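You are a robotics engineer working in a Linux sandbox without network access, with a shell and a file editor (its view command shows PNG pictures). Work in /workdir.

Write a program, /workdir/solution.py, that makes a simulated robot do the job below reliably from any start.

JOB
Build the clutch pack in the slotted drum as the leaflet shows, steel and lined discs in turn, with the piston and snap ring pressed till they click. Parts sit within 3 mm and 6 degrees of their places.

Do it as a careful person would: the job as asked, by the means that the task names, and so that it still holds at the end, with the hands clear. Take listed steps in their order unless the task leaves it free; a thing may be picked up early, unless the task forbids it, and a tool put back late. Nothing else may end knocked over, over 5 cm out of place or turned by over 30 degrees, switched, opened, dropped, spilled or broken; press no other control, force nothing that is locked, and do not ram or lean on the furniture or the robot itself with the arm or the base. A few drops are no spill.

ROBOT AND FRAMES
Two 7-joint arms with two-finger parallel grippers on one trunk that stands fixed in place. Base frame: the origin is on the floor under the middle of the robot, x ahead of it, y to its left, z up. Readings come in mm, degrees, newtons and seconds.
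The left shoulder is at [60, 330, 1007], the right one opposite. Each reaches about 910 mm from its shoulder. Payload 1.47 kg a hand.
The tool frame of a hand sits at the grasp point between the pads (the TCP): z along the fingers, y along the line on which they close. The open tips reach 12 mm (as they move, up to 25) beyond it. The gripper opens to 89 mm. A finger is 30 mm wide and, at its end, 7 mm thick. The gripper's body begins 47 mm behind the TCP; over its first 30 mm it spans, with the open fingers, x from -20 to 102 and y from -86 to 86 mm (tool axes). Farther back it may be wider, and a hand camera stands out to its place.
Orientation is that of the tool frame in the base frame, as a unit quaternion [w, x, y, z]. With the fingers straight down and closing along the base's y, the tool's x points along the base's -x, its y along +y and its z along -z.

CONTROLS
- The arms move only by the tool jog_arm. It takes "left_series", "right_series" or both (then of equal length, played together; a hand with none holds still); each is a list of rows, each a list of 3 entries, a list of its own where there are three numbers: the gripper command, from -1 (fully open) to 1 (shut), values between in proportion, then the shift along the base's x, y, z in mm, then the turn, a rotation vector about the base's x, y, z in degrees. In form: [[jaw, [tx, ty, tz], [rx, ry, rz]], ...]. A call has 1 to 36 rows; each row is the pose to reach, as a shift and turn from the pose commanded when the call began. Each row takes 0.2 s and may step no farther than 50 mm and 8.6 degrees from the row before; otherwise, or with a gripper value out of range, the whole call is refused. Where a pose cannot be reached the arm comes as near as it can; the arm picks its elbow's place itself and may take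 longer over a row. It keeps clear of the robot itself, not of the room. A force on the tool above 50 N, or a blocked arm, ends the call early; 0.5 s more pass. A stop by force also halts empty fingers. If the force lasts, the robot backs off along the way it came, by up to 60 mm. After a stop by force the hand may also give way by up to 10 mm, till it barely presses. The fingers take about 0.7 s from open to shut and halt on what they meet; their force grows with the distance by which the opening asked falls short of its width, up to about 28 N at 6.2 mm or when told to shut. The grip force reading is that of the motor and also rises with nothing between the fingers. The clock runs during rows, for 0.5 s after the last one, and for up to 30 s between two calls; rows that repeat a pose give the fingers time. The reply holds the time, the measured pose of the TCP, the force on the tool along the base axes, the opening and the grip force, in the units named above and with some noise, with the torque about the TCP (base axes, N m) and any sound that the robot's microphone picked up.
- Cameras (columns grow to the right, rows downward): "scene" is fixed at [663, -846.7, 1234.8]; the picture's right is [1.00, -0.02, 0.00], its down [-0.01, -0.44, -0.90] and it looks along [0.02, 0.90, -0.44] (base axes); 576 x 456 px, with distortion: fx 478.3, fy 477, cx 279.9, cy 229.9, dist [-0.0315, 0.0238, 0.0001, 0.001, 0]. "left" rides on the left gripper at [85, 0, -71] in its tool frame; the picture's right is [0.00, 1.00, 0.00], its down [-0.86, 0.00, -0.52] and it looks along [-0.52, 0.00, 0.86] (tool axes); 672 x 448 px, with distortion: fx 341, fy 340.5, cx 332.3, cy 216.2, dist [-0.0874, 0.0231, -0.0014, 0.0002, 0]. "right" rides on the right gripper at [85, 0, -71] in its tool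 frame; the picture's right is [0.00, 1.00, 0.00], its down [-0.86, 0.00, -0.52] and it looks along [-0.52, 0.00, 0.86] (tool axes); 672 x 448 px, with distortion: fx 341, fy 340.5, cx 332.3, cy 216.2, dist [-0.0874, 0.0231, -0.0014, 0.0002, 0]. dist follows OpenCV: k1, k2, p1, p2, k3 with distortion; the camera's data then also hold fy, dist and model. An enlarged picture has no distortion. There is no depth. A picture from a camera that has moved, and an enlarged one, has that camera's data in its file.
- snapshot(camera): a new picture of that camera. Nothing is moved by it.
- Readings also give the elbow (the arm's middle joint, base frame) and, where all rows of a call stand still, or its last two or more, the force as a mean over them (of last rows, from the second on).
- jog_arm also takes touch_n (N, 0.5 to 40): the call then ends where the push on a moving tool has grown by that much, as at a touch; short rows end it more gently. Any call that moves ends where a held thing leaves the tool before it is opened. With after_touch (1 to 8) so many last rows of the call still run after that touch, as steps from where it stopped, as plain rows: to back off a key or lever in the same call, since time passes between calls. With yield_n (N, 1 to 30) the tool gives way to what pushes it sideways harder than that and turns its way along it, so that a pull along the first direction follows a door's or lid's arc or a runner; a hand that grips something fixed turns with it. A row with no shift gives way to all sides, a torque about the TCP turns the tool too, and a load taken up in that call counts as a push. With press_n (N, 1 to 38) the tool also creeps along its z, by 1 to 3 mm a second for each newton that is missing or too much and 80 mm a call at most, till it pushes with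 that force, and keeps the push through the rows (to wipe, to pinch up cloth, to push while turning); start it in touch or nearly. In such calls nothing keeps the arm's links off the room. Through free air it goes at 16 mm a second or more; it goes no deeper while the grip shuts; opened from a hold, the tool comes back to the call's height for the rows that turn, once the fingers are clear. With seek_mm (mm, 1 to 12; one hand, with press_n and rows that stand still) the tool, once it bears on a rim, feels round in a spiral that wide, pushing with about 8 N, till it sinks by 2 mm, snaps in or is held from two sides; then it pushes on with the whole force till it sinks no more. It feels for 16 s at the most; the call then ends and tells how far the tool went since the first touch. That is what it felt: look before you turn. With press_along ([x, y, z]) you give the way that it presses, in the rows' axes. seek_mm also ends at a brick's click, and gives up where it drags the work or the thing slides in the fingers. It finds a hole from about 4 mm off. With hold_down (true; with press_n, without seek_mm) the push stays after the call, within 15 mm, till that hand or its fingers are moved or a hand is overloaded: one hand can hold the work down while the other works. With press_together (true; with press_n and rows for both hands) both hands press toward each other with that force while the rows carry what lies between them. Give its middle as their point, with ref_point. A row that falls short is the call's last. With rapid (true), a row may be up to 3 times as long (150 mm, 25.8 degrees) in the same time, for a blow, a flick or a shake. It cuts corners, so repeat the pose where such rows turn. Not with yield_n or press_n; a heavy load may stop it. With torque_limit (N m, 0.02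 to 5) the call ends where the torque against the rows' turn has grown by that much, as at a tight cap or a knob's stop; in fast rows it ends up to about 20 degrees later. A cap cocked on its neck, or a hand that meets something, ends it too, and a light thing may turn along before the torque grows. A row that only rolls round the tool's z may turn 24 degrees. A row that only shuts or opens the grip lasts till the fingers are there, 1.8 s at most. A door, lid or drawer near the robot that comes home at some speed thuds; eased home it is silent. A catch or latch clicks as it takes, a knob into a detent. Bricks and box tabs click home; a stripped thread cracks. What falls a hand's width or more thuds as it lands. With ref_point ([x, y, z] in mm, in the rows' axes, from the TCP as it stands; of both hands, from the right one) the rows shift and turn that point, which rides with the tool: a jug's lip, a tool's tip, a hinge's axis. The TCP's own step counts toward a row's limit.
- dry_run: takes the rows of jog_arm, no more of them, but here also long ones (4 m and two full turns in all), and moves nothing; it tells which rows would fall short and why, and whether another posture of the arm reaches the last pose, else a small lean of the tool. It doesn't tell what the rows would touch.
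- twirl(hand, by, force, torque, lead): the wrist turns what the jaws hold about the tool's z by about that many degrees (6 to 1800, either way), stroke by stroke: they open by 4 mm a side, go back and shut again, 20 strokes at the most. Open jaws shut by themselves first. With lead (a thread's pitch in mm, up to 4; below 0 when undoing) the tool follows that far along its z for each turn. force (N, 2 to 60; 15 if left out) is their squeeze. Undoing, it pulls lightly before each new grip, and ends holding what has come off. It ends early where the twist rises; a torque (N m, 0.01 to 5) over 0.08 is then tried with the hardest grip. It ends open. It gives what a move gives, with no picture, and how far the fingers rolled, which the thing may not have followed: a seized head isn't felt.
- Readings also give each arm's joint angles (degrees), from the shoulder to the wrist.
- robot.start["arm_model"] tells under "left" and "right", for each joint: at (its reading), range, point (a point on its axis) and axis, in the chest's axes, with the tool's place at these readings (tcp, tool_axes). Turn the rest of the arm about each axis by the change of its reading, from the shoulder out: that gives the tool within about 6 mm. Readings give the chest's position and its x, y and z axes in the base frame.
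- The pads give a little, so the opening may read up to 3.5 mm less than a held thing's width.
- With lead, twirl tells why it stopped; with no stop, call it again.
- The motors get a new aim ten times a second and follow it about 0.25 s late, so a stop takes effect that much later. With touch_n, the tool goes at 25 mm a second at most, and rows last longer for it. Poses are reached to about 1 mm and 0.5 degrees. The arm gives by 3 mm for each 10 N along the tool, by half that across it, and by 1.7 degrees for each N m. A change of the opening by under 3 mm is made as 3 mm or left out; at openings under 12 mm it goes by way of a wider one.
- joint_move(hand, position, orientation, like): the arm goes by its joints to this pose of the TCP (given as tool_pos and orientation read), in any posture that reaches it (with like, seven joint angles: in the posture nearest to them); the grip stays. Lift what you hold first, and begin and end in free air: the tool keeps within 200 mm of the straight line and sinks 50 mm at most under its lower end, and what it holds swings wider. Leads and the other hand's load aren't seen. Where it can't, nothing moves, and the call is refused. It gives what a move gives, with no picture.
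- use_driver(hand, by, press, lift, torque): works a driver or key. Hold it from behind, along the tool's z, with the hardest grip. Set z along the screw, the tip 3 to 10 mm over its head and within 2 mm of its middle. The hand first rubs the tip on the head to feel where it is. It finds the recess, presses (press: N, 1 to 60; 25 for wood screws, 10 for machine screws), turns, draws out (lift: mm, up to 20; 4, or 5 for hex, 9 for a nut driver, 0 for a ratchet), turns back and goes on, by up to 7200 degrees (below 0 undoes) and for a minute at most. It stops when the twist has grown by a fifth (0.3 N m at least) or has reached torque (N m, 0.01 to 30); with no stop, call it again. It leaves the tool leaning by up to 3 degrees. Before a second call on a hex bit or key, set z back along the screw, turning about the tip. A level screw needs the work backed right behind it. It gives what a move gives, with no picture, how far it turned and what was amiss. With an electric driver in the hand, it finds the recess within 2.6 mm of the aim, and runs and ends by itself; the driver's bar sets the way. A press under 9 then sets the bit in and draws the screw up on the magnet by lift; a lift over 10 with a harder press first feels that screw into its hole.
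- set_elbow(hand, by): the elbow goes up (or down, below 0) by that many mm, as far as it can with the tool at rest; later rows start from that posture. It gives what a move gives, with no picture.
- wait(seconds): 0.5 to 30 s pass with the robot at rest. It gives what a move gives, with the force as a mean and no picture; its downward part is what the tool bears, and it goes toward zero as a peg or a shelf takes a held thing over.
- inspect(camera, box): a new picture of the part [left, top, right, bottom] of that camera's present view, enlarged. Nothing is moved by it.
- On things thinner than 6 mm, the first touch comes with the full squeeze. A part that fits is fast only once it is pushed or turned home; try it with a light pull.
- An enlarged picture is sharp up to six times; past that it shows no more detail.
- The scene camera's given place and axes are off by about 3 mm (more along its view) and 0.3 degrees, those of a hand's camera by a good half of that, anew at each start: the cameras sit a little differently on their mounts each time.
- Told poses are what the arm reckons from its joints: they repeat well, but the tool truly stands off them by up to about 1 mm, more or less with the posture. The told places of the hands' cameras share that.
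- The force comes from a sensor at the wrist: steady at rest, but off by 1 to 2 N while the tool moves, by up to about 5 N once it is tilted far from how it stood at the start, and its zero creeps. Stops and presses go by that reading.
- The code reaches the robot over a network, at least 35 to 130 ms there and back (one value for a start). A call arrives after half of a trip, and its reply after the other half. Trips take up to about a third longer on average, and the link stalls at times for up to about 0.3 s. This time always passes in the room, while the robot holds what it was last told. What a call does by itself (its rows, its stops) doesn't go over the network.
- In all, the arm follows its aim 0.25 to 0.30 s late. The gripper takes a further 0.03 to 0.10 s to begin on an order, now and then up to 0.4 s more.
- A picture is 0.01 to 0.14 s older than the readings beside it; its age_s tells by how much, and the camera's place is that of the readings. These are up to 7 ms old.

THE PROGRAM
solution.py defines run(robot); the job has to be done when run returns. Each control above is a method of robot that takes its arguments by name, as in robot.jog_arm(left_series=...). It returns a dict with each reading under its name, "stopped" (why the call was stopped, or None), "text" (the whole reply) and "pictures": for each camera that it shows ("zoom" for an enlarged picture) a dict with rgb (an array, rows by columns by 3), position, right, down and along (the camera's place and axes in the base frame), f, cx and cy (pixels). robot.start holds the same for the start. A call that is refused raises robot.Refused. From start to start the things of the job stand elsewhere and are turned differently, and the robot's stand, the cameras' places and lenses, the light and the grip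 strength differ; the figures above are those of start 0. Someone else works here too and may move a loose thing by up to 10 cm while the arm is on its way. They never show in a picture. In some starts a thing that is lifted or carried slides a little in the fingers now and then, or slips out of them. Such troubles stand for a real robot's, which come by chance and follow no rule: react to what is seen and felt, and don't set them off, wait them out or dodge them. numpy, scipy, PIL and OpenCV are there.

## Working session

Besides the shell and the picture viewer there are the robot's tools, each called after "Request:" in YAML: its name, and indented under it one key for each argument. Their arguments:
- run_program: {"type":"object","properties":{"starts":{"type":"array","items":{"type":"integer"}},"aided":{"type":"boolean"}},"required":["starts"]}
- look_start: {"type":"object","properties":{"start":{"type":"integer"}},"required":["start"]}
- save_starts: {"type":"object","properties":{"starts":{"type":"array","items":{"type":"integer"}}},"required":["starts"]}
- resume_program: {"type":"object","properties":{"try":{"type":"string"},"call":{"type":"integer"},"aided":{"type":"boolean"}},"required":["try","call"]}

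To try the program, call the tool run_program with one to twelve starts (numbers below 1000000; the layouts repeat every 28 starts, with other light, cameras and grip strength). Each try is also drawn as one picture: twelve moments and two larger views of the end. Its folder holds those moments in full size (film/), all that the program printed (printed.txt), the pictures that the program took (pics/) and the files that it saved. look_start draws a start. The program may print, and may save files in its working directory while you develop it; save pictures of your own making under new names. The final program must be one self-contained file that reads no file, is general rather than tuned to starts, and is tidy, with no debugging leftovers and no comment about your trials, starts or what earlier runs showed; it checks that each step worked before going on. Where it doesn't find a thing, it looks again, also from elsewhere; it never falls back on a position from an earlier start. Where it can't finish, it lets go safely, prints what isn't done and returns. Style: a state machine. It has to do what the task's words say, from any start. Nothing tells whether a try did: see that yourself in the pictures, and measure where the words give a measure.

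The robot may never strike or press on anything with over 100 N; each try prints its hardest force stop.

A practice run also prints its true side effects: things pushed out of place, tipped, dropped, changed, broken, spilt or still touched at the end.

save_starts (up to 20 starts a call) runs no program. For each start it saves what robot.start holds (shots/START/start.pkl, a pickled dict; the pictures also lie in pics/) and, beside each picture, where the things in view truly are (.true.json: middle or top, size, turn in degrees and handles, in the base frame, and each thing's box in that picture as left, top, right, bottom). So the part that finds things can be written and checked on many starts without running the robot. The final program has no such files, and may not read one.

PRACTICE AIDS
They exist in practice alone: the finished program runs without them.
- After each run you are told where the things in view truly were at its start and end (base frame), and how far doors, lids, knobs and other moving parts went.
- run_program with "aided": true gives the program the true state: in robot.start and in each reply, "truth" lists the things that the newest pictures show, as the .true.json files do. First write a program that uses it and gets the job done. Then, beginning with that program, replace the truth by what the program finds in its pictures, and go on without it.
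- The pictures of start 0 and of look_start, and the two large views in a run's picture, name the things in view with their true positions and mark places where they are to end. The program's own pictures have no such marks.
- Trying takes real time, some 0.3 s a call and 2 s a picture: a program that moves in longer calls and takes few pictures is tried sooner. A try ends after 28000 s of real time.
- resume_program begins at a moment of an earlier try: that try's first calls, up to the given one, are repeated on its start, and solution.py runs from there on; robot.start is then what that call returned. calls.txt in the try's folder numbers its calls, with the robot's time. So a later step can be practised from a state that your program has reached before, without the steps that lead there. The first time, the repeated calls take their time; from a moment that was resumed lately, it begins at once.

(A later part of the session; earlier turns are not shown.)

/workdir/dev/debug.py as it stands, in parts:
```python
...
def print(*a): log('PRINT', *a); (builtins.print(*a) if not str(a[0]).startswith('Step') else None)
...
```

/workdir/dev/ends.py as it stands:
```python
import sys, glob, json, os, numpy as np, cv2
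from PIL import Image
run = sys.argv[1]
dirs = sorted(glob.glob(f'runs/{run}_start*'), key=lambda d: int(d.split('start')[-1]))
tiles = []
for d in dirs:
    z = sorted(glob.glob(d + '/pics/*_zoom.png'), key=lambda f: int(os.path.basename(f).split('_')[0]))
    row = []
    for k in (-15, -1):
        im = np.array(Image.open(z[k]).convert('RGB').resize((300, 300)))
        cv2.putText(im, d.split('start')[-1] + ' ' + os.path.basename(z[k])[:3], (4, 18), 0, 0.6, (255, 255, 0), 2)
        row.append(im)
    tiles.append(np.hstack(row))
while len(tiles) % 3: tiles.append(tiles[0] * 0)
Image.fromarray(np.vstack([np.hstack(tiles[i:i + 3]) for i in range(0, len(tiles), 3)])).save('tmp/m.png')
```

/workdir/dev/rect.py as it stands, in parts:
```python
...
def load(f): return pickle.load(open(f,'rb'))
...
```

Request:
run_program:
  starts: [444,445,446,447,520,521,522,523,524,525,526,527]

```text
start 444: the program ran to its end; ended at 970 s after 697 calls; force stops 0; side effects: none; picture: runs/066_start444/film.png
truly, at the start (base frame, mm): return spring pack middle [590.0, -12.0, 766.0], turned -90.0 degrees; needle thrust race middle [590.0, -92.0, 764.0], turned -90.0 degrees; lugged steel disc middle [620.0, 100.0, 763.0], turned -57.0 degrees; lined disc middle [619.0, -194.0, 763.0], turned -82.0 degrees; lugged steel disc middle [755.0, 100.0, 763.0], turned -65.0 degrees; lined disc middle [732.0, -205.0, 763.0], turned -96.0 degrees; lugged steel disc middle [620.0, 230.0, 763.0], turned -54.0 degrees; lined disc middle [619.0, -312.0, 763.0], turned -86.0 degrees; lugged steel disc middle [769.0, 234.0, 763.0], turned -62.0 degrees; lined disc middle [756.0, -319.0, 765.0], turned -93.0 degrees; thick backing disc middle [603.0, 372.0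, 764.0], turned -61.0 degrees; splined hub middle [710.0, -358.0, 777.0], turned 90.0 degrees; apply piston middle [607.0, 215.0, 773.0], turned -39.0 degrees; snap ring middle [620.0, -463.0, 763.0], turned -101.0 degrees
truly, at the end (base frame, mm): return spring pack middle [745.0, -50.0, 789.0], turned -92.0 degrees; lugged steel disc middle [745.0, -50.0, 803.0], turned -90.0 degrees; lined disc middle [745.0, -50.0, 805.0], turned -90.0 degrees; lugged steel disc middle [745.0, -50.0, 798.0], turned -91.0 degrees; lined disc middle [745.0, -50.0, 801.0], turned -120.0 degrees; lugged steel disc middle [745.0, -50.0, 813.0], turned -90.0 degrees; lined disc middle [745.0, -50.0, 810.0], turned -60.0 degrees; lugged steel disc middle [745.0, -50.0, 808.0], turned -90.0 degrees; lined disc middle [745.0, -50.0, 815.0], turned -90.0 degrees; thick backing disc middle [745.0, -50.0, 818.0], turned -90.0 degrees; splined hub middle [745.0, -51.0, 814.0], turned 120.0 degrees; apply piston middle [745.0, -50.0, 788.0], turned -69.0 degrees; snap ring middle [745.0, -50.0, 822.0], turned -92.0 degrees
Step 1: the piston is in.
Step 2: the spring pack is in.
Step 3: the thrust race is in.
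Step 4: the steel disc is in.
Step 5: the lined disc is in.
Step 6: the steel disc is in.
Step 7: the lined disc is in.
Step 8: the steel disc is in.
Step 9: the lined disc is in.
Step 10: the steel disc is in.
Step 11: the lined disc is in.
Step 12: the backing disc is in.
Step 13: the hub is in.
Step 14: the snap ring is in.
The clutch pack is built.

start 445: the program ran to its end; ended at 926 s after 674 calls; force stops 0; side effects: none; picture: runs/066_start445/film.png
truly, at the start (base frame, mm): return spring pack middle [590.0, -62.0, 766.0], turned -90.0 degrees; needle thrust race middle [590.0, -142.0, 764.0], turned -90.0 degrees; lugged steel disc middle [620.0, 50.0, 763.0], turned -57.0 degrees; lined disc middle [620.0, -250.0, 763.0], turned -87.0 degrees; lugged steel disc middle [755.0, 45.0, 763.0], turned -69.0 degrees; lined disc middle [750.0, -262.0, 763.0], turned -99.0 degrees; lugged steel disc middle [620.0, 180.0, 763.0], turned -54.0 degrees; lined disc middle [613.0, -360.0, 763.0], turned -85.0 degrees; lugged steel disc middle [755.0, 180.0, 763.0], turned -62.0 degrees; lined disc middle [758.0, -381.0, 763.0], turned -90.0 degrees; thick backing disc middle [607.0, 316.0, 764.0], turned -63.0 degrees; splined hub middle [630.0, -476.0, 781.0], turned -67.0 degrees; apply piston middle [712.0, 109.0, 772.0], turned 63.0 degrees; snap ring middle [620.0, -510.0, 763.0], turned -90.0 degrees
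truly, at the end (base frame, mm): return spring pack middle [745.0, -101.0, 789.0], turned -84.0 degrees; needle thrust race middle [745.0, -101.0, 796.0], turned -142.0 degrees; lugged steel disc middle [745.0, -101.0, 803.0], turned -87.0 degrees; lined disc middle [745.0, -100.0, 805.0], turned -87.0 degrees; lugged steel disc middle [745.0, -101.0, 798.0], turned -87.0 degrees; lined disc middle [745.0, -100.0, 801.0], turned -87.0 degrees; lugged steel disc middle [744.0, -101.0, 813.0], turned -87.0 degrees; lined disc middle [744.0, -101.0, 815.0], turned -57.0 degrees; lugged steel disc middle [745.0, -100.0, 808.0], turned -87.0 degrees; lined disc middle [744.0, -100.0, 810.0], turned -57.0 degrees; thick backing disc middle [744.0, -101.0, 818.0], turned -87.0 degrees; splined hub middle [745.0, -100.0, 814.0], turned -27.0 degrees; apply piston middle [745.0, -100.0, 788.0], turned 65.0 degrees; snap ring middle [745.0, -100.0, 822.0], turned -87.0 degrees; slotted drum middle [745.0, -100.0, 791.0], turned -87.0 degrees
Step 1: the piston is in.
Step 2: the spring pack is in.
Step 3: the thrust race is in.
Step 4: the steel disc is in.
Step 5: the lined disc is in.
Step 6: the steel disc is in.
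Step 7: the lined disc is in.
Step 8: the steel disc is in.
Step 9: the lined disc is in.
Step 10: the steel disc is in.
Step 11: the lined disc is in.
Step 12: the backing disc is in.
Step 13: the hub is in.
Step 14: the snap ring is in.
The clutch pack is built.

start 446: the program ran to its end; ended at 982 s after 703 calls; force stops 0; side effects: none; picture: runs/066_start446/film.png
truly, at the start (base frame, mm): return spring pack middle [587.0, -25.0, 766.0], turned -90.0 degrees; needle thrust race middle [590.0, -92.0, 764.0], turned -90.0 degrees; lugged steel disc middle [620.0, 100.0, 763.0], turned -57.0 degrees; lined disc middle [646.0, -188.0, 763.0], turned -87.0 degrees; lugged steel disc middle [765.0, 94.0, 763.0], turned -68.0 degrees; lined disc middle [759.0, -192.0, 763.0], turned -96.0 degrees; lugged steel disc middle [603.0, 228.0, 763.0], turned -51.0 degrees; lined disc middle [621.0, -329.0, 763.0], turned -89.0 degrees; lugged steel disc middle [755.0, 230.0, 763.0], turned -62.0 degrees; lined disc middle [748.0, -369.0, 762.0], turned -102.0 degrees; thick backing disc middle [609.0, 370.0, 764.0], turned -62.0 degrees; splined hub middle [618.0, -322.0, 781.0], turned -119.0 degrees; apply piston middle [753.0, 303.0, 772.0], turned -108.0 degrees; snap ring middle [616.0, -435.0, 760.0], turned -89.0 degrees
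truly, at the end (base frame, mm): return spring pack middle [744.0, -51.0, 789.0], turned -92.0 degrees; needle thrust race middle [745.0, -51.0, 796.0], turned -147.0 degrees; lugged steel disc middle [745.0, -51.0, 803.0], turned -90.0 degrees; lined disc middle [745.0, -50.0, 805.0], turned -120.0 degrees; lugged steel disc middle [745.0, -51.0, 798.0], turned -90.0 degrees; lined disc middle [745.0, -50.0, 801.0], turned -90.0 degrees; lugged steel disc middle [745.0, -51.0, 813.0], turned -91.0 degrees; lined disc middle [745.0, -51.0, 815.0], turned -60.0 degrees; lugged steel disc middle [745.0, -50.0, 808.0], turned -90.0 degrees; lined disc middle [745.0, -50.0, 810.0], turned -60.0 degrees; thick backing disc middle [745.0, -50.0, 818.0], turned -90.0 degrees; splined hub middle [745.0, -50.0, 814.0], turned -90.0 degrees; apply piston middle [745.0, -50.0, 788.0], turned -148.0 degrees; snap ring middle [745.0, -50.0, 822.0], turned -90.0 degrees
Step 1: the piston is in.
Step 2: the spring pack is in.
Step 3: the thrust race is in.
Step 4: the steel disc is in.
Step 5: the lined disc is in.
Step 6: the steel disc is in.
Step 7: the lined disc is in.
Step 8: the steel disc is in.
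Step 9: the lined disc is in.
Step 10: the steel disc is in.
Step 11: the lined disc is in.
Step 12: the backing disc is in.
Step 13: the hub is in.
Step 14: the snap ring is in.
The clutch pack is built.

start 447: the program ran to its end; ended at 1030 s after 737 calls; force stops 0; side effects: none; picture: runs/066_start447/film.png
truly, at the start (base frame, mm): return spring pack middle [591.0, -129.0, 766.0], turned -94.0 degrees; needle thrust race middle [590.0, -192.0, 764.0], turned -90.0 degrees; lugged steel disc middle [620.0, 0.0, 763.0], turned -57.0 degrees; lined disc middle [618.0, -302.0, 763.0], turned -91.0 degrees; lugged steel disc middle [754.0, -21.0, 763.0], turned -67.0 degrees; lined disc middle [753.0, -289.0, 763.0], turned -96.0 degrees; lugged steel disc middle [620.0, 130.0, 763.0], turned -54.0 degrees; lined disc middle [627.0, -412.0, 763.0], turned -86.0 degrees; lugged steel disc middle [755.0, 130.0, 763.0], turned -62.0 degrees; lined disc middle [750.0, -457.0, 763.0], turned -100.0 degrees; thick backing disc middle [620.0, 260.0, 764.0], turned -60.0 degrees; splined hub middle [664.0, -633.0, 769.0], turned -114.0 degrees; apply piston middle [759.0, 352.0, 761.0], turned -9.0 degrees; snap ring middle [612.0, -540.0, 762.0], turned -87.0 degrees
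truly, at the end (base frame, mm): return spring pack middle [745.0, -151.0, 789.0], turned -89.0 degrees; needle thrust race middle [745.0, -150.0, 796.0], turned -149.0 degrees; lugged steel disc middle [745.0, -150.0, 803.0], turned -32.0 degrees; lined disc middle [745.0, -150.0, 805.0], turned -93.0 degrees; lugged steel disc middle [745.0, -150.0, 798.0], turned -32.0 degrees; lined disc middle [745.0, -150.0, 801.0], turned -94.0 degrees; lugged steel disc middle [745.0, -150.0, 813.0], turned -91.0 degrees; lined disc middle [745.0, -150.0, 810.0], turned -63.0 degrees; lugged steel disc middle [745.0, -150.0, 808.0], turned -91.0 degrees; lined disc middle [745.0, -150.0, 815.0], turned -93.0 degrees; thick backing disc middle [746.0, -150.0, 818.0], turned -91.0 degrees; splined hub middle [745.0, -150.0, 814.0], turned -93.0 degrees; apply piston middle [745.0, -150.0, 788.0], turned -81.0 degrees; snap ring middle [745.0, -149.0, 822.0], turned -91.0 degrees; slotted drum middle [745.0, -150.0, 791.0], turned -91.0 degrees
Step 1: the piston is in.
Step 2: the spring pack is in.
Step 3: the thrust race is in.
Step 4: the steel disc is in.
Step 5: the lined disc is in.
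Step 6: the steel disc is in.
Step 7: the lined disc is in.
Step 8: the steel disc is in.
Step 9: the lined disc is in.
Step 10: the steel disc is in.
Step 11: the lined disc is in.
Step 12: the backing disc is in.
Step 13: the hub is in.
Step 14: the snap ring is in.
The clutch pack is built.

start 520: the program ran to its end; ended at 949 s after 690 calls; force stops 0; side effects: none; picture: runs/066_start520/film.png
truly, at the start (base frame, mm): return spring pack middle [590.0, -112.0, 766.0], turned -90.0 degrees; needle thrust race middle [590.0, -189.0, 764.0], turned -89.0 degrees; lugged steel disc middle [620.0, 0.0, 763.0], turned -57.0 degrees; lined disc middle [614.0, -291.0, 763.0], turned -85.0 degrees; lugged steel disc middle [755.0, 0.0, 763.0], turned -65.0 degrees; lined disc middle [754.0, -306.0, 763.0], turned -87.0 degrees; lugged steel disc middle [620.0, 130.0, 763.0], turned -54.0 degrees; lined disc middle [620.0, -430.0, 763.0], turned -84.0 degrees; lugged steel disc middle [755.0, 130.0, 763.0], turned -62.0 degrees; lined disc middle [755.0, -430.0, 763.0], turned -92.0 degrees; thick backing disc middle [606.0, 262.0, 764.0], turned -65.0 degrees; splined hub middle [730.0, -458.0, 781.0], turned 47.0 degrees; apply piston middle [742.0, 151.0, 773.0], turned 29.0 degrees; snap ring middle [615.0, -575.0, 763.0], turned -88.0 degrees; slotted drum middle [745.0, -150.0, 791.0], turned -90.0 degrees
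truly, at the end (base frame, mm): return spring pack middle [745.0, -151.0, 789.0], turned -89.0 degrees; needle thrust race middle [745.0, -151.0, 796.0], turned -151.0 degrees; lugged steel disc middle [745.0, -150.0, 803.0], turned -31.0 degrees; lined disc middle [745.0, -150.0, 805.0], turned -60.0 degrees; lugged steel disc middle [745.0, -151.0, 798.0], turned -91.0 degrees; lined disc middle [745.0, -150.0, 801.0], turned -61.0 degrees; lugged steel disc middle [745.0, -150.0, 808.0], turned -90.0 degrees; lined disc middle [745.0, -150.0, 810.0], turned -60.0 degrees; lugged steel disc middle [745.0, -150.0, 813.0], turned -90.0 degrees; lined disc middle [745.0, -150.0, 815.0], turned -60.0 degrees; thick backing disc middle [745.0, -150.0, 818.0], turned -90.0 degrees; splined hub middle [745.0, -150.0, 814.0], turned 60.0 degrees; apply piston middle [745.0, -150.0, 788.0], turned 19.0 degrees; snap ring middle [745.0, -150.0, 822.0], turned -91.0 degrees; slotted drum middle [745.0, -150.0, 791.0], turned -91.0 degrees
Step 1: the piston is in.
Step 2: the spring pack is in.
Step 3: the thrust race is in.
Step 4: the steel disc is in.
Step 5: the lined disc is in.
Step 6: the steel disc is in.
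Step 7: the lined disc is in.
Step 8: the steel disc is in.
Step 9: the lined disc is in.
Step 10: the steel disc is in.
Step 11: the lined disc is in.
Step 12: the backing disc is in.
Step 13: the hub is in.
Step 14: the snap ring is in.
The clutch pack is built.

start 521: the program ran to its end; ended at 1017 s after 721 calls; force stops 0; side effects: none; picture: runs/066_start521/film.png
truly, at the start (base frame, mm): return spring pack middle [587.0, 23.0, 766.0], turned -82.0 degrees; needle thrust race middle [590.0, -42.0, 764.0], turned -90.0 degrees; lugged steel disc middle [620.0, 150.0, 763.0], turned -57.0 degrees; lined disc middle [642.0, -140.0, 763.0], turned -85.0 degrees; lugged steel disc middle [768.0, 134.0, 762.0], turned -72.0 degrees; lined disc middle [759.0, -159.0, 763.0], turned -92.0 degrees; lugged steel disc middle [620.0, 280.0, 763.0], turned -54.0 degrees; lined disc middle [620.0, -257.0, 763.0], turned -89.0 degrees; lugged steel disc middle [756.0, 282.0, 763.0], turned -64.0 degrees; lined disc middle [759.0, -285.0, 763.0], turned -92.0 degrees; thick backing disc middle [632.0, 417.0, 764.0], turned -60.0 degrees; splined hub middle [606.0, -414.0, 778.0], turned 91.0 degrees; apply piston middle [732.0, 272.0, 773.0], turned -168.0 degrees; snap ring middle [643.0, -391.0, 763.0], turned -95.0 degrees
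truly, at the end (base frame, mm): return spring pack middle [746.0, -1.0, 789.0], turned -90.0 degrees; needle thrust race middle [746.0, -1.0, 796.0], turned -146.0 degrees; lugged steel disc middle [746.0, 0.0, 803.0], turned -90.0 degrees; lined disc middle [745.0, 0.0, 805.0], turned -120.0 degrees; lugged steel disc middle [746.0, 0.0, 798.0], turned -90.0 degrees; lined disc middle [746.0, 0.0, 801.0], turned -90.0 degrees; lugged steel disc middle [745.0, 0.0, 808.0], turned -90.0 degrees; lined disc middle [745.0, 0.0, 815.0], turned -90.0 degrees; lugged steel disc middle [745.0, 0.0, 813.0], turned -90.0 degrees; lined disc middle [745.0, 0.0, 810.0], turned -90.0 degrees; thick backing disc middle [745.0, 0.0, 818.0], turned -90.0 degrees; splined hub middle [745.0, -1.0, 814.0], turned 120.0 degrees; apply piston middle [745.0, 0.0, 788.0], turned 147.0 degrees; snap ring middle [745.0, 0.0, 822.0], turned -91.0 degrees
Step 1: the piston is in.
Step 2: the spring pack is in.
Step 3: the thrust race is in.
Step 4: the steel disc is in.
Step 5: the lined disc is in.
Step 6: the steel disc is in.
Step 7: the lined disc is in.
Step 8: the steel disc is in.
Step 9: the lined disc is in.
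Step 10: the steel disc is in.
Step 11: the lined disc is in.
Step 12: the backing disc is in.
Step 13: the hub is in.
Step 14: the snap ring is in.
The clutch pack is built.

start 522: the program ran to its end; ended at 991 s after 715 calls; force stops 0; side effects: none; picture: runs/066_start522/film.png
truly, at the start (base frame, mm): return spring pack middle [590.0, -12.0, 766.0], turned -90.0 degrees; needle thrust race middle [590.0, -92.0, 764.0], turned -90.0 degrees; lugged steel disc middle [620.0, 100.0, 763.0], turned -57.0 degrees; lined disc middle [620.0, -200.0, 763.0], turned -87.0 degrees; lugged steel disc middle [757.0, 87.0, 763.0], turned -63.0 degrees; lined disc middle [740.0, -201.0, 763.0], turned -92.0 degrees; lugged steel disc middle [620.0, 230.0, 763.0], turned -54.0 degrees; lined disc middle [613.0, -341.0, 763.0], turned -85.0 degrees; lugged steel disc middle [756.0, 230.0, 763.0], turned -61.0 degrees; lined disc middle [743.0, -333.0, 763.0], turned -66.0 degrees; thick backing disc middle [621.0, 381.0, 764.0], turned -58.0 degrees; splined hub middle [806.0, -316.0, 775.0], turned -98.0 degrees; apply piston middle [722.0, 212.0, 773.0], turned -62.0 degrees; snap ring middle [623.0, -467.0, 763.0], turned -84.0 degrees
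truly, at the end (base frame, mm): return spring pack middle [744.0, -50.0, 789.0], turned -89.0 degrees; needle thrust race middle [745.0, -50.0, 796.0], turned -149.0 degrees; lugged steel disc middle [745.0, -50.0, 803.0], turned -91.0 degrees; lined disc middle [745.0, -50.0, 805.0], turned -90.0 degrees; lugged steel disc middle [745.0, -50.0, 798.0], turned -91.0 degrees; lined disc middle [746.0, -50.0, 801.0], turned -151.0 degrees; lugged steel disc middle [745.0, -50.0, 808.0], turned -90.0 degrees; lined disc middle [745.0, -50.0, 810.0], turned -59.0 degrees; lugged steel disc middle [745.0, -50.0, 813.0], turned -89.0 degrees; lined disc middle [745.0, -50.0, 815.0], turned -59.0 degrees; thick backing disc middle [745.0, -50.0, 818.0], turned -89.0 degrees; splined hub middle [745.0, -50.0, 814.0], turned -90.0 degrees; apply piston middle [745.0, -50.0, 788.0], turned -82.0 degrees; snap ring middle [745.0, -50.0, 822.0], turned -91.0 degrees
Step 1: the piston is in.
Step 2: the spring pack is in.
Step 3: the thrust race is in.
Step 4: the steel disc is in.
Step 5: the lined disc is in.
Step 6: the steel disc is in.
Step 7: the lined disc is in.
Step 8: the steel disc is in.
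Step 9: the lined disc is in.
Step 10: the steel disc is in.
Step 11: the lined disc is in.
Step 12: the backing disc is in.
Step 13: the hub is in.
Step 14: the snap ring is in.
The clutch pack is built.

start 523: the program ran to its end; ended at 907 s after 678 calls; force stops 0; side effects: none; picture: runs/066_start523/film.png
truly, at the start (base frame, mm): return spring pack middle [590.0, -12.0, 766.0], turned -90.0 degrees; needle thrust race middle [590.0, -92.0, 764.0], turned -90.0 degrees; lugged steel disc middle [620.0, 100.0, 763.0], turned -57.0 degrees; lined disc middle [620.0, -200.0, 763.0], turned -87.0 degrees; lugged steel disc middle [754.0, 81.0, 763.0], turned -67.0 degrees; lined disc middle [751.0, -209.0, 763.0], turned -90.0 degrees; lugged steel disc middle [620.0, 230.0, 763.0], turned -54.0 degrees; lined disc middle [627.0, -314.0, 764.0], turned -90.0 degrees; lugged steel disc middle [755.0, 230.0, 763.0], turned -62.0 degrees; lined disc middle [761.0, -368.0, 762.0], turned -88.0 degrees; thick backing disc middle [607.0, 371.0, 764.0], turned -51.0 degrees; splined hub middle [561.0, -336.0, 774.0], turned 149.0 degrees; apply piston middle [747.0, 314.0, 772.0], turned -81.0 degrees; snap ring middle [615.0, -441.0, 762.0], turned -83.0 degrees
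truly, at the end (base frame, mm): return spring pack middle [745.0, -50.0, 789.0], turned -92.0 degrees; needle thrust race middle [745.0, -50.0, 796.0], turned -148.0 degrees; lugged steel disc middle [745.0, -50.0, 803.0], turned -90.0 degrees; lined disc middle [745.0, -50.0, 805.0], turned -90.0 degrees; lugged steel disc middle [745.0, -50.0, 798.0], turned -90.0 degrees; lined disc middle [745.0, -50.0, 801.0], turned -90.0 degrees; lugged steel disc middle [745.0, -50.0, 813.0], turned -90.0 degrees; lined disc middle [745.0, -50.0, 815.0], turned -90.0 degrees; lugged steel disc middle [745.0, -51.0, 808.0], turned -90.0 degrees; lined disc middle [745.0, -50.0, 810.0], turned -60.0 degrees; thick backing disc middle [745.0, -50.0, 818.0], turned -90.0 degrees; splined hub middle [745.0, -50.0, 814.0], turned 180.0 degrees; apply piston middle [745.0, -50.0, 788.0], turned -110.0 degrees; snap ring middle [745.0, -50.0, 822.0], turned -90.0 degrees
Step 1: the piston is in.
Step 2: the spring pack is in.
Step 3: the thrust race is in.
Step 4: the steel disc is in.
Step 5: the lined disc is in.
Step 6: the steel disc is in.
Step 7: the lined disc is in.
Step 8: the steel disc is in.
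Step 9: the lined disc is in.
Step 10: the steel disc is in.
Step 11: the lined disc is in.
Step 12: the backing disc is in.
Step 13: the hub is in.
Step 14: the snap ring is in.
The clutch pack is built.

start 524: the program ran to its end; ended at 996 s after 699 calls; force stops 0; side effects: none; picture: runs/066_start524/film.png
truly, at the start (base frame, mm): return spring pack middle [590.0, 38.0, 766.0], turned -90.0 degrees; needle thrust race middle [590.0, -42.0, 764.0], turned -90.0 degrees; lugged steel disc middle [620.0, 150.0, 763.0], turned -57.0 degrees; lined disc middle [625.0, -164.0, 763.0], turned -86.0 degrees; lugged steel disc middle [755.0, 138.0, 763.0], turned -81.0 degrees; lined disc middle [751.0, -153.0, 763.0], turned -104.0 degrees; lugged steel disc middle [620.0, 280.0, 763.0], turned -54.0 degrees; lined disc middle [620.0, -280.0, 763.0], turned -84.0 degrees; lugged steel disc middle [755.0, 280.0, 763.0], turned -62.0 degrees; lined disc middle [755.0, -281.0, 763.0], turned -102.0 degrees; thick backing disc middle [639.0, 415.0, 764.0], turned -66.0 degrees; splined hub middle [603.0, -162.0, 781.0], turned 113.0 degrees; apply piston middle [639.0, 203.0, 773.0], turned -6.0 degrees; snap ring middle [621.0, -409.0, 763.0], turned -88.0 degrees
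truly, at the end (base frame, mm): return spring pack middle [744.0, -1.0, 789.0], turned -90.0 degrees; needle thrust race middle [745.0, 0.0, 796.0], turned -31.0 degrees; lugged steel disc middle [745.0, 0.0, 813.0], turned -89.0 degrees; lined disc middle [745.0, 0.0, 815.0], turned -89.0 degrees; lugged steel disc middle [745.0, 0.0, 798.0], turned -90.0 degrees; lined disc middle [745.0, 0.0, 801.0], turned -89.0 degrees; lugged steel disc middle [745.0, 0.0, 808.0], turned -89.0 degrees; lined disc middle [745.0, 0.0, 810.0], turned -59.0 degrees; lugged steel disc middle [745.0, 0.0, 803.0], turned -89.0 degrees; lined disc middle [745.0, 0.0, 805.0], turned -89.0 degrees; thick backing disc middle [745.0, 0.0, 818.0], turned -89.0 degrees; splined hub middle [744.0, 0.0, 814.0], turned 120.0 degrees; apply piston middle [745.0, 0.0, 788.0], turned -26.0 degrees; snap ring middle [745.0, 0.0, 822.0], turned -90.0 degrees
Step 1: the piston is in.
Step 2: the spring pack is in.
Step 3: the thrust race is in.
Step 4: the steel disc is in.
Step 5: the lined disc is in.
Step 6: the steel disc is in.
Step 7: the lined disc is in.
Step 8: the steel disc is in.
Step 9: the lined disc is in.
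Step 10: the steel disc is in.
Step 11: the lined disc is in.
Step 12: the backing disc is in.
Step 13: the hub is in.
Step 14: the snap ring is in.
The clutch pack is built.

start 525: the program ran to its end; ended at 900 s after 641 calls; force stops 0; side effects: none; picture: runs/066_start525/film.png
truly, at the start (base frame, mm): return spring pack middle [590.0, -12.0, 766.0], turned -90.0 degrees; needle thrust race middle [590.0, -92.0, 764.0], turned -90.0 degrees; lugged steel disc middle [605.0, 100.0, 763.0], turned -63.0 degrees; lined disc middle [647.0, -194.0, 763.0], turned -93.0 degrees; lugged steel disc middle [771.0, 101.0, 763.0], turned -70.0 degrees; lined disc middle [760.0, -213.0, 763.0], turned -95.0 degrees; lugged steel disc middle [620.0, 230.0, 763.0], turned -54.0 degrees; lined disc middle [627.0, -332.0, 763.0], turned -85.0 degrees; lugged steel disc middle [757.0, 238.0, 763.0], turned -67.0 degrees; lined disc middle [758.0, -341.0, 763.0], turned -86.0 degrees; thick backing disc middle [602.0, 366.0, 764.0], turned -53.0 degrees; splined hub middle [609.0, -431.0, 780.0], turned -2.0 degrees; apply piston middle [743.0, 399.0, 771.0], turned -172.0 degrees; snap ring middle [639.0, -465.0, 765.0], turned -90.0 degrees; slotted drum middle [745.0, -50.0, 791.0], turned -90.0 degrees
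truly, at the end (base frame, mm): return spring pack middle [745.0, -50.0, 789.0], turned -91.0 degrees; needle thrust race middle [744.0, -50.0, 796.0], turned -141.0 degrees; lugged steel disc middle [744.0, -50.0, 803.0], turned -87.0 degrees; lined disc middle [744.0, -50.0, 805.0], turned -117.0 degrees; lugged steel disc middle [745.0, -51.0, 798.0], turned -87.0 degrees; lined disc middle [744.0, -50.0, 801.0], turned -87.0 degrees; lugged steel disc middle [744.0, -50.0, 813.0], turned -87.0 degrees; lined disc middle [744.0, -50.0, 815.0], turned -57.0 degrees; lugged steel disc middle [744.0, -50.0, 808.0], turned -87.0 degrees; lined disc middle [744.0, -50.0, 810.0], turned -57.0 degrees; thick backing disc middle [744.0, -50.0, 818.0], turned -147.0 degrees; splined hub middle [744.0, -50.0, 814.0], turned 33.0 degrees; apply piston middle [745.0, -50.0, 788.0], turned 151.0 degrees; snap ring middle [745.0, -49.0, 822.0], turned -87.0 degrees
Step 1: the piston is in.
Step 2: the spring pack is in.
Step 3: the thrust race is in.
Step 4: the steel disc is in.
Step 5: the lined disc is in.
Step 6: the steel disc is in.
Step 7: the lined disc is in.
Step 8: the steel disc is in.
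Step 9: the lined disc is in.
Step 10: the steel disc is in.
Step 11: the lined disc is in.
Step 12: the backing disc is in.
Step 13: the hub is in.
Step 14: the snap ring is in.
The clutch pack is built.

start 526: the program ran to its end; ended at 983 s after 694 calls; force stops 0; side effects: none; picture: runs/066_start526/film.png
truly, at the start (base frame, mm): return spring pack middle [590.0, -12.0, 766.0], turned -90.0 degrees; needle thrust race middle [590.0, -92.0, 764.0], turned -90.0 degrees; lugged steel disc middle [620.0, 100.0, 763.0], turned -57.0 degrees; lined disc middle [613.0, -203.0, 763.0], turned -85.0 degrees; lugged steel disc middle [755.0, 100.0, 763.0], turned -65.0 degrees; lined disc middle [727.0, -213.0, 763.0], turned -94.0 degrees; lugged steel disc middle [619.0, 230.0, 763.0], turned -54.0 degrees; lined disc middle [646.0, -337.0, 763.0], turned -91.0 degrees; lugged steel disc middle [755.0, 230.0, 763.0], turned -62.0 degrees; lined disc middle [753.0, -337.0, 763.0], turned -86.0 degrees; thick backing disc middle [603.0, 379.0, 762.0], turned -58.0 degrees; splined hub middle [842.0, -146.0, 766.0], turned -180.0 degrees; apply piston middle [680.0, 218.0, 773.0], turned -152.0 degrees; snap ring middle [628.0, -469.0, 763.0], turned -89.0 degrees
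truly, at the end (base frame, mm): return spring pack middle [745.0, -51.0, 789.0], turned -90.0 degrees; needle thrust race middle [744.0, -50.0, 796.0], turned -149.0 degrees; lugged steel disc middle [745.0, -50.0, 803.0], turned -91.0 degrees; lined disc middle [744.0, -51.0, 805.0], turned -60.0 degrees; lugged steel disc middle [745.0, -50.0, 798.0], turned -91.0 degrees; lined disc middle [744.0, -51.0, 801.0], turned -150.0 degrees; lugged steel disc middle [745.0, -51.0, 813.0], turned -91.0 degrees; lined disc middle [744.0, -51.0, 815.0], turned -149.0 degrees; lugged steel disc middle [745.0, -50.0, 808.0], turned -91.0 degrees; lined disc middle [744.0, -51.0, 810.0], turned -60.0 degrees; thick backing disc middle [745.0, -50.0, 818.0], turned -31.0 degrees; splined hub middle [744.0, -51.0, 814.0], turned -179.0 degrees; apply piston middle [745.0, -51.0, 788.0], turned -162.0 degrees; snap ring middle [745.0, -50.0, 822.0], turned -90.0 degrees
Step 1: the piston is in.
Step 2: the spring pack is in.
Step 3: the thrust race is in.
Step 4: the steel disc is in.
Step 5: the lined disc is in.
Step 6: the steel disc is in.
Step 7: the lined disc is in.
Step 8: the steel disc is in.
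Step 9: the lined disc is in.
Step 10: the steel disc is in.
Step 11: the lined disc is in.
Step 12: the backing disc is in.
Step 13: the hub is in.
Step 14: the snap ring is in.
The clutch pack is built.

start 527: the program ran to its end; ended at 932 s after 678 calls; force stops 0; side effects: none; picture: runs/066_start527/film.png
truly, at the start (base frame, mm): return spring pack middle [590.0, -12.0, 766.0], turned -90.0 degrees; needle thrust race middle [588.0, -81.0, 764.0], turned -93.0 degrees; lugged steel disc middle [620.0, 100.0, 763.0], turned -57.0 degrees; lined disc middle [620.0, -200.0, 763.0], turned -87.0 degrees; lugged steel disc middle [755.0, 100.0, 763.0], turned -65.0 degrees; lined disc middle [750.0, -195.0, 763.0], turned -98.0 degrees; lugged steel disc middle [620.0, 230.0, 763.0], turned -54.0 degrees; lined disc middle [621.0, -329.0, 763.0], turned -85.0 degrees; lugged steel disc middle [755.0, 230.0, 763.0], turned -62.0 degrees; lined disc middle [753.0, -348.0, 763.0], turned -89.0 degrees; thick backing disc middle [602.0, 363.0, 764.0], turned -64.0 degrees; splined hub middle [591.0, -386.0, 777.0], turned 178.0 degrees; apply piston middle [772.0, 375.0, 771.0], turned -58.0 degrees; snap ring middle [620.0, -460.0, 763.0], turned -90.0 degrees
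truly, at the end (base frame, mm): return spring pack middle [745.0, -50.0, 789.0], turned -93.0 degrees; needle thrust race middle [745.0, -50.0, 796.0], turned -148.0 degrees; lugged steel disc middle [745.0, -50.0, 798.0], turned -90.0 degrees; lined disc middle [745.0, -50.0, 805.0], turned -90.0 degrees; lugged steel disc middle [745.0, -50.0, 803.0], turned -90.0 degrees; lined disc middle [744.0, -50.0, 801.0], turned -90.0 degrees; lugged steel disc middle [745.0, -50.0, 813.0], turned -90.0 degrees; lined disc middle [745.0, -50.0, 815.0], turned -60.0 degrees; lugged steel disc middle [745.0, -50.0, 808.0], turned -90.0 degrees; lined disc middle [745.0, -50.0, 810.0], turned -60.0 degrees; thick backing disc middle [746.0, -50.0, 818.0], turned -90.0 degrees; splined hub middle [745.0, -50.0, 814.0], turned -150.0 degrees; apply piston middle [745.0, -50.0, 788.0], turned -87.0 degrees; snap ring middle [745.0, -50.0, 822.0], turned -90.0 degrees
Step 1: the piston is in.
Step 2: the spring pack is in.
Step 3: the thrust race is in.
Step 4: the steel disc is in.
Step 5: the lined disc is in.
Step 6: the steel disc is in.
Step 7: the lined disc is in.
Step 8: the steel disc is in.
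Step 9: the lined disc is in.
Step 10: the steel disc is in.
Step 11: the lined disc is in.
Step 12: the backing disc is in.
Step 13: the hub is in.
Step 14: the snap ring is in.
The clutch pack is built.
```

```bash
cd /workdir && python3 dev/ends.py 066 && cp tmp/m.png tmp/ends066.png && python3 - <<'E'
import glob,os,json
from PIL import Image
for run in ('063','066'):
  for d in sorted(glob.glob(f'runs/{run}_start*'),key=lambda d:int(d.split('start')[-1])):
    z=sorted(glob.glob(d+'/pics/*_zoom.png'),key=lambda f:int(os.path.basename(f).split('_')[0]))
    sv=[]
    for f in z:
        w,h=Image.open(f).size
        j=json.load(open(f[:-4]+'.json'))
        p=j.get('position') or j.get('camera',{}).get('position')
        if abs(p[2]-1180)<4 and abs(w/h-452/330)<0.02: sv.append(int(os.path.basename(f).split('_')[0]))
    print(d[5:],len(z),'pics; surveys at',sv[::8])
E
```

```text
063_start420 115 pics; surveys at []
063_start421 119 pics; surveys at []
063_start422 113 pics; surveys at []
063_start423 119 pics; surveys at []
063_start424 131 pics; surveys at []
063_start425 123 pics; surveys at []
063_start426 121 pics; surveys at []
063_start427 121 pics; surveys at []
063_start428 135 pics; surveys at []
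063_start429 113 pics; surveys at []
063_start430 113 pics; surveys at []
063_start431 113 pics; surveys at []
066_start444 130 pics; surveys at []
066_start445 115 pics; surveys at []
066_start446 127 pics; surveys at []
066_start447 136 pics; surveys at []
066_start520 126 pics; surveys at []
066_start521 139 pics; surveys at []
066_start522 136 pics; surveys at []
066_start523 120 pics; surveys at []
066_start524 126 pics; surveys at []
066_start525 115 pics; surveys at []
066_start526 130 pics; surveys at []
066_start527 128 pics; surveys at []
```

View /workdir/tmp/ends066.png

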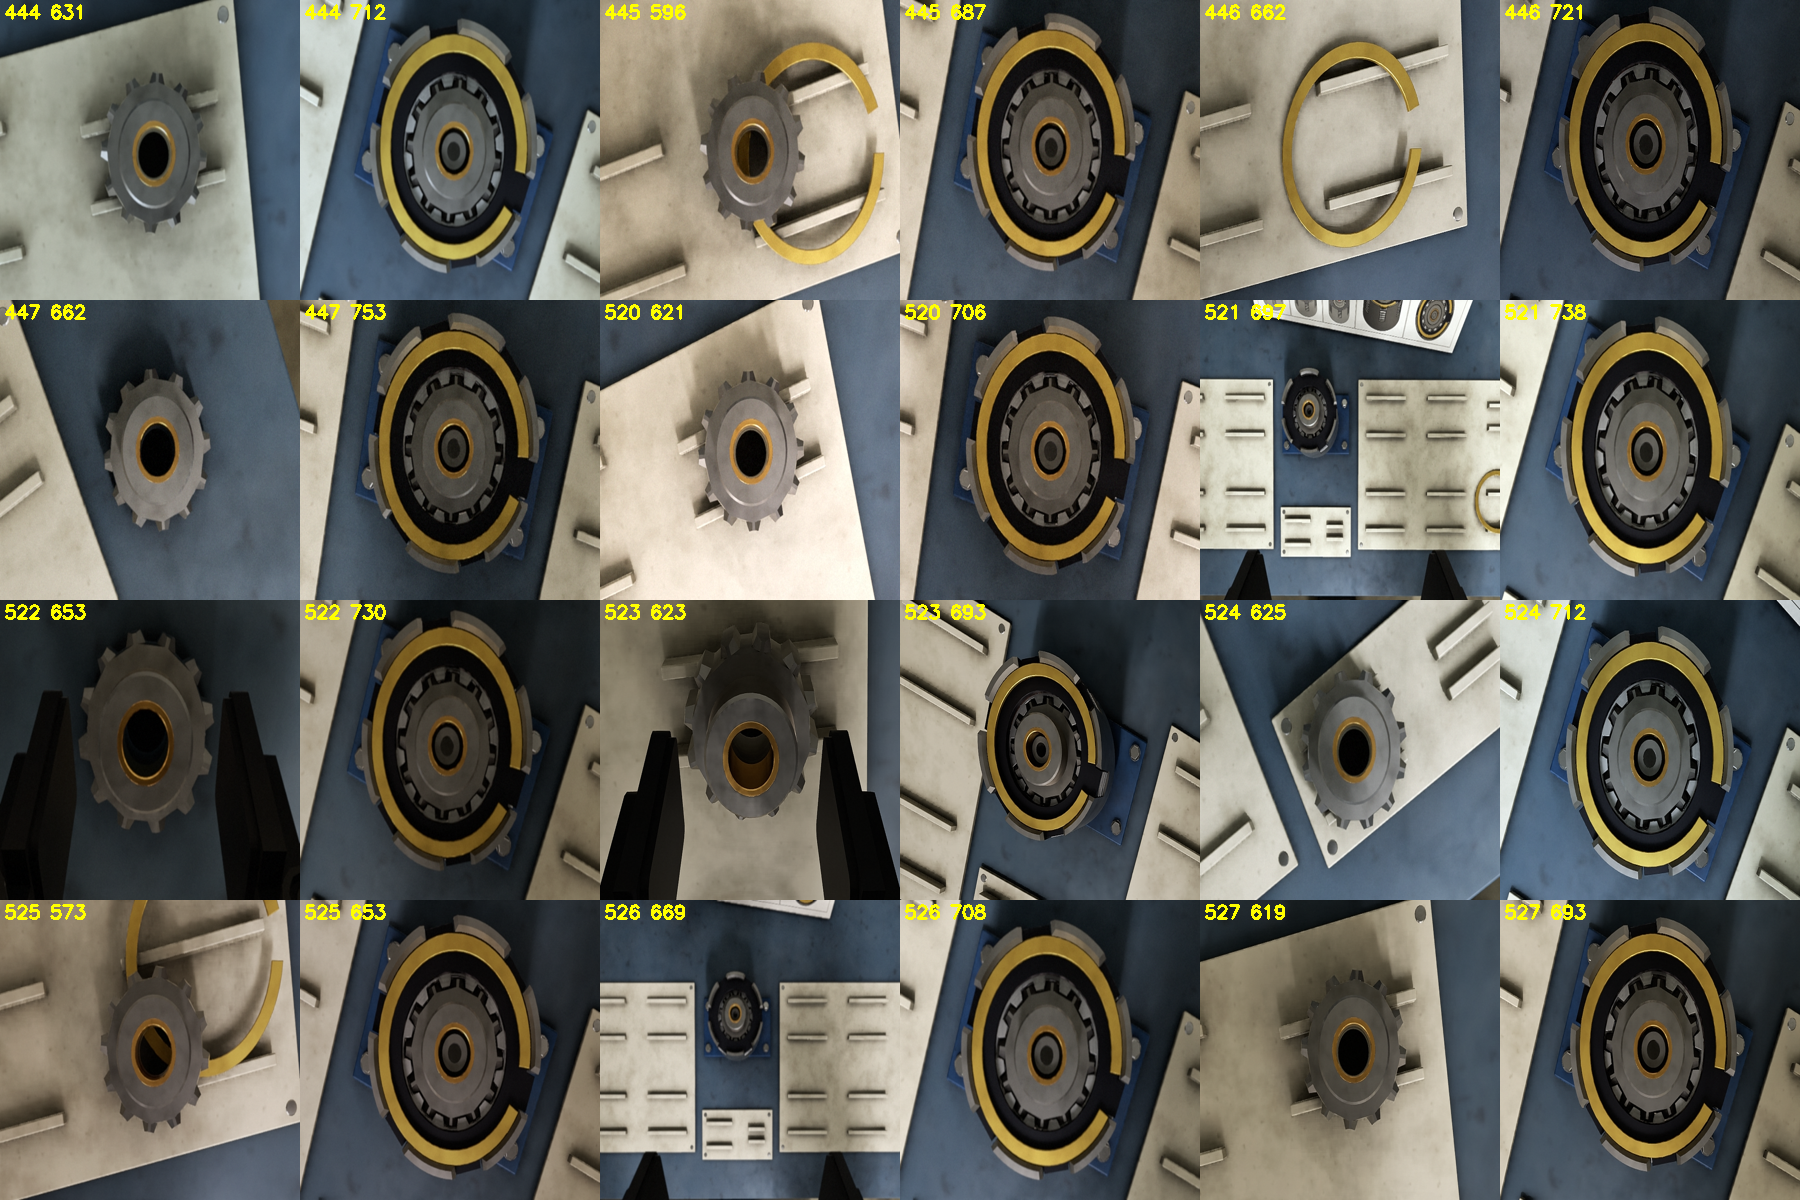

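```bash
cd /workdir && cat runs/066_start526/pics/669_zoom.json | head -c 700; python3 - <<'E'
import glob,os,json,pickle
from PIL import Image
print(Image.open('runs/066_start526/pics/669_zoom.png').size)
ref=Image.open('runs/066_start526/pics/669_zoom.png').size
out={}
for run in ('063','066'):
  for d in sorted(glob.glob(f'runs/{run}_start*'),key=lambda d:int(d.split('start')[-1])):
    z=sorted(glob.glob(d+'/pics/*_zoom.png'),key=lambda f:int(os.path.basename(f).split('_')[0]))
    idx=[i for i,f in enumerate(z) if Image.open(f).size==ref]
    starts=[i for k,i in enumerate(idx) if k==0 or i-idx[k-1]>1]
    print(d[5:],len(idx),'survey pics; begin at',[os.path.basename(z[i])[:3] for i in starts])
    out[d]=(z,starts)
pickle.dump(out,open('tmp/surv.pkl','wb'))
E
```

```text
{"position": [650.6, -69.3, 1178.6], "right": [-0.0018, -1.0, 0.0031], "down": [-0.9998, 0.0018, 0.017], "along": [-0.017, -0.0031, -0.9998], "f": 436.8, "cx": 330.8, "cy": 294.5, "age_s": 0.047}(672, 448)
063_start420 115 survey pics; begin at ['003']
063_start421 119 survey pics; begin at ['003']
063_start422 113 survey pics; begin at ['003']
063_start423 119 survey pics; begin at ['003']
063_start424 131 survey pics; begin at ['003']
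063_start425 123 survey pics; begin at ['003']
063_start426 121 survey pics; begin at ['003']
063_start427 121 survey pics; begin at ['003']
063_start428 135 survey pics; begin at ['003']
063_start429 113 survey pics; begin at ['003']
063_start430 113 survey pics; begin at ['003']
063_start431 113 survey pics; begin at ['003']
066_start444 130 survey pics; begin at ['003']
066_start445 115 survey pics; begin at ['003']
066_start446 127 survey pics; begin at ['003']
066_start447 136 survey pics; begin at ['003']
066_start520 126 survey pics; begin at ['003']
066_start521 139 survey pics; begin at ['003']
066_start522 136 survey pics; begin at ['003']
066_start523 120 survey pics; begin at ['003']
066_start524 126 survey pics; begin at ['003']
066_start525 115 survey pics; begin at ['003']
066_start526 130 survey pics; begin at ['003']
066_start527 128 survey pics; begin at ['003']
```

```bash
cd /workdir && python3 - <<'E'
import glob,os,json,cv2,numpy as np
rows=[]
for run in ('063','066'):
  for d in sorted(glob.glob(f'runs/{run}_start*'),key=lambda d:int(d.split('start')[-1])):
    z=sorted(glob.glob(d+'/pics/*_zoom.png'),key=lambda f:int(os.path.basename(f).split('_')[0]))
    J=[json.load(open(f[:-4]+'.json')) for f in z]
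    idx=[i for i,j in enumerate(J) if abs(j['position'][2]-1180)<5 and j['along'][2]<-0.99 and 400<j['f']<480]
    starts=[i for k,i in enumerate(idx) if k==0 or i-idx[k-1]>1]
    print(d[5:],len(idx),[os.path.basename(z[i])[:3] for i in starts])
    for i in starts[1:]:
        t=[]
        for f in z[i-7:i]:
            im=cv2.resize(cv2.imread(f),(210,140),interpolation=cv2.INTER_AREA); im=(255*(im/255.)**0.8).astype(np.uint8)
            cv2.putText(im,d[-3:]+' '+os.path.basename(f)[:3],(3,14),0,.5,(0,0,255),2); t.append(im)
        rows.append(np.hstack(t))
print(len(rows))
for k in range(0,len(rows),11): cv2.imwrite(f'tmp/pre{k//11}.png',np.vstack(rows[k:k+11]))
E
```

```text
063_start420 8 ['009']
063_start421 8 ['009']
063_start422 8 ['009']
063_start423 8 ['009']
063_start424 16 ['009', '481']
063_start425 16 ['009', '484']
063_start426 16 ['009', '478']
063_start427 16 ['009', '484']
063_start428 16 ['009', '509']
063_start429 8 ['009']
063_start430 8 ['009']
063_start431 8 ['009']
066_start444 16 ['009', '406']
066_start445 8 ['009']
066_start446 8 ['009']
066_start447 16 ['009', '644']
066_start520 16 ['009', '485']
066_start521 24 ['009', '496', '697']
066_start522 24 ['009', '492', '558']
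066_start523 8 ['009']
066_start524 16 ['009', '483']
066_start525 8 ['009']
066_start526 16 ['009', '669']
066_start527 16 ['009', '324']
15
```

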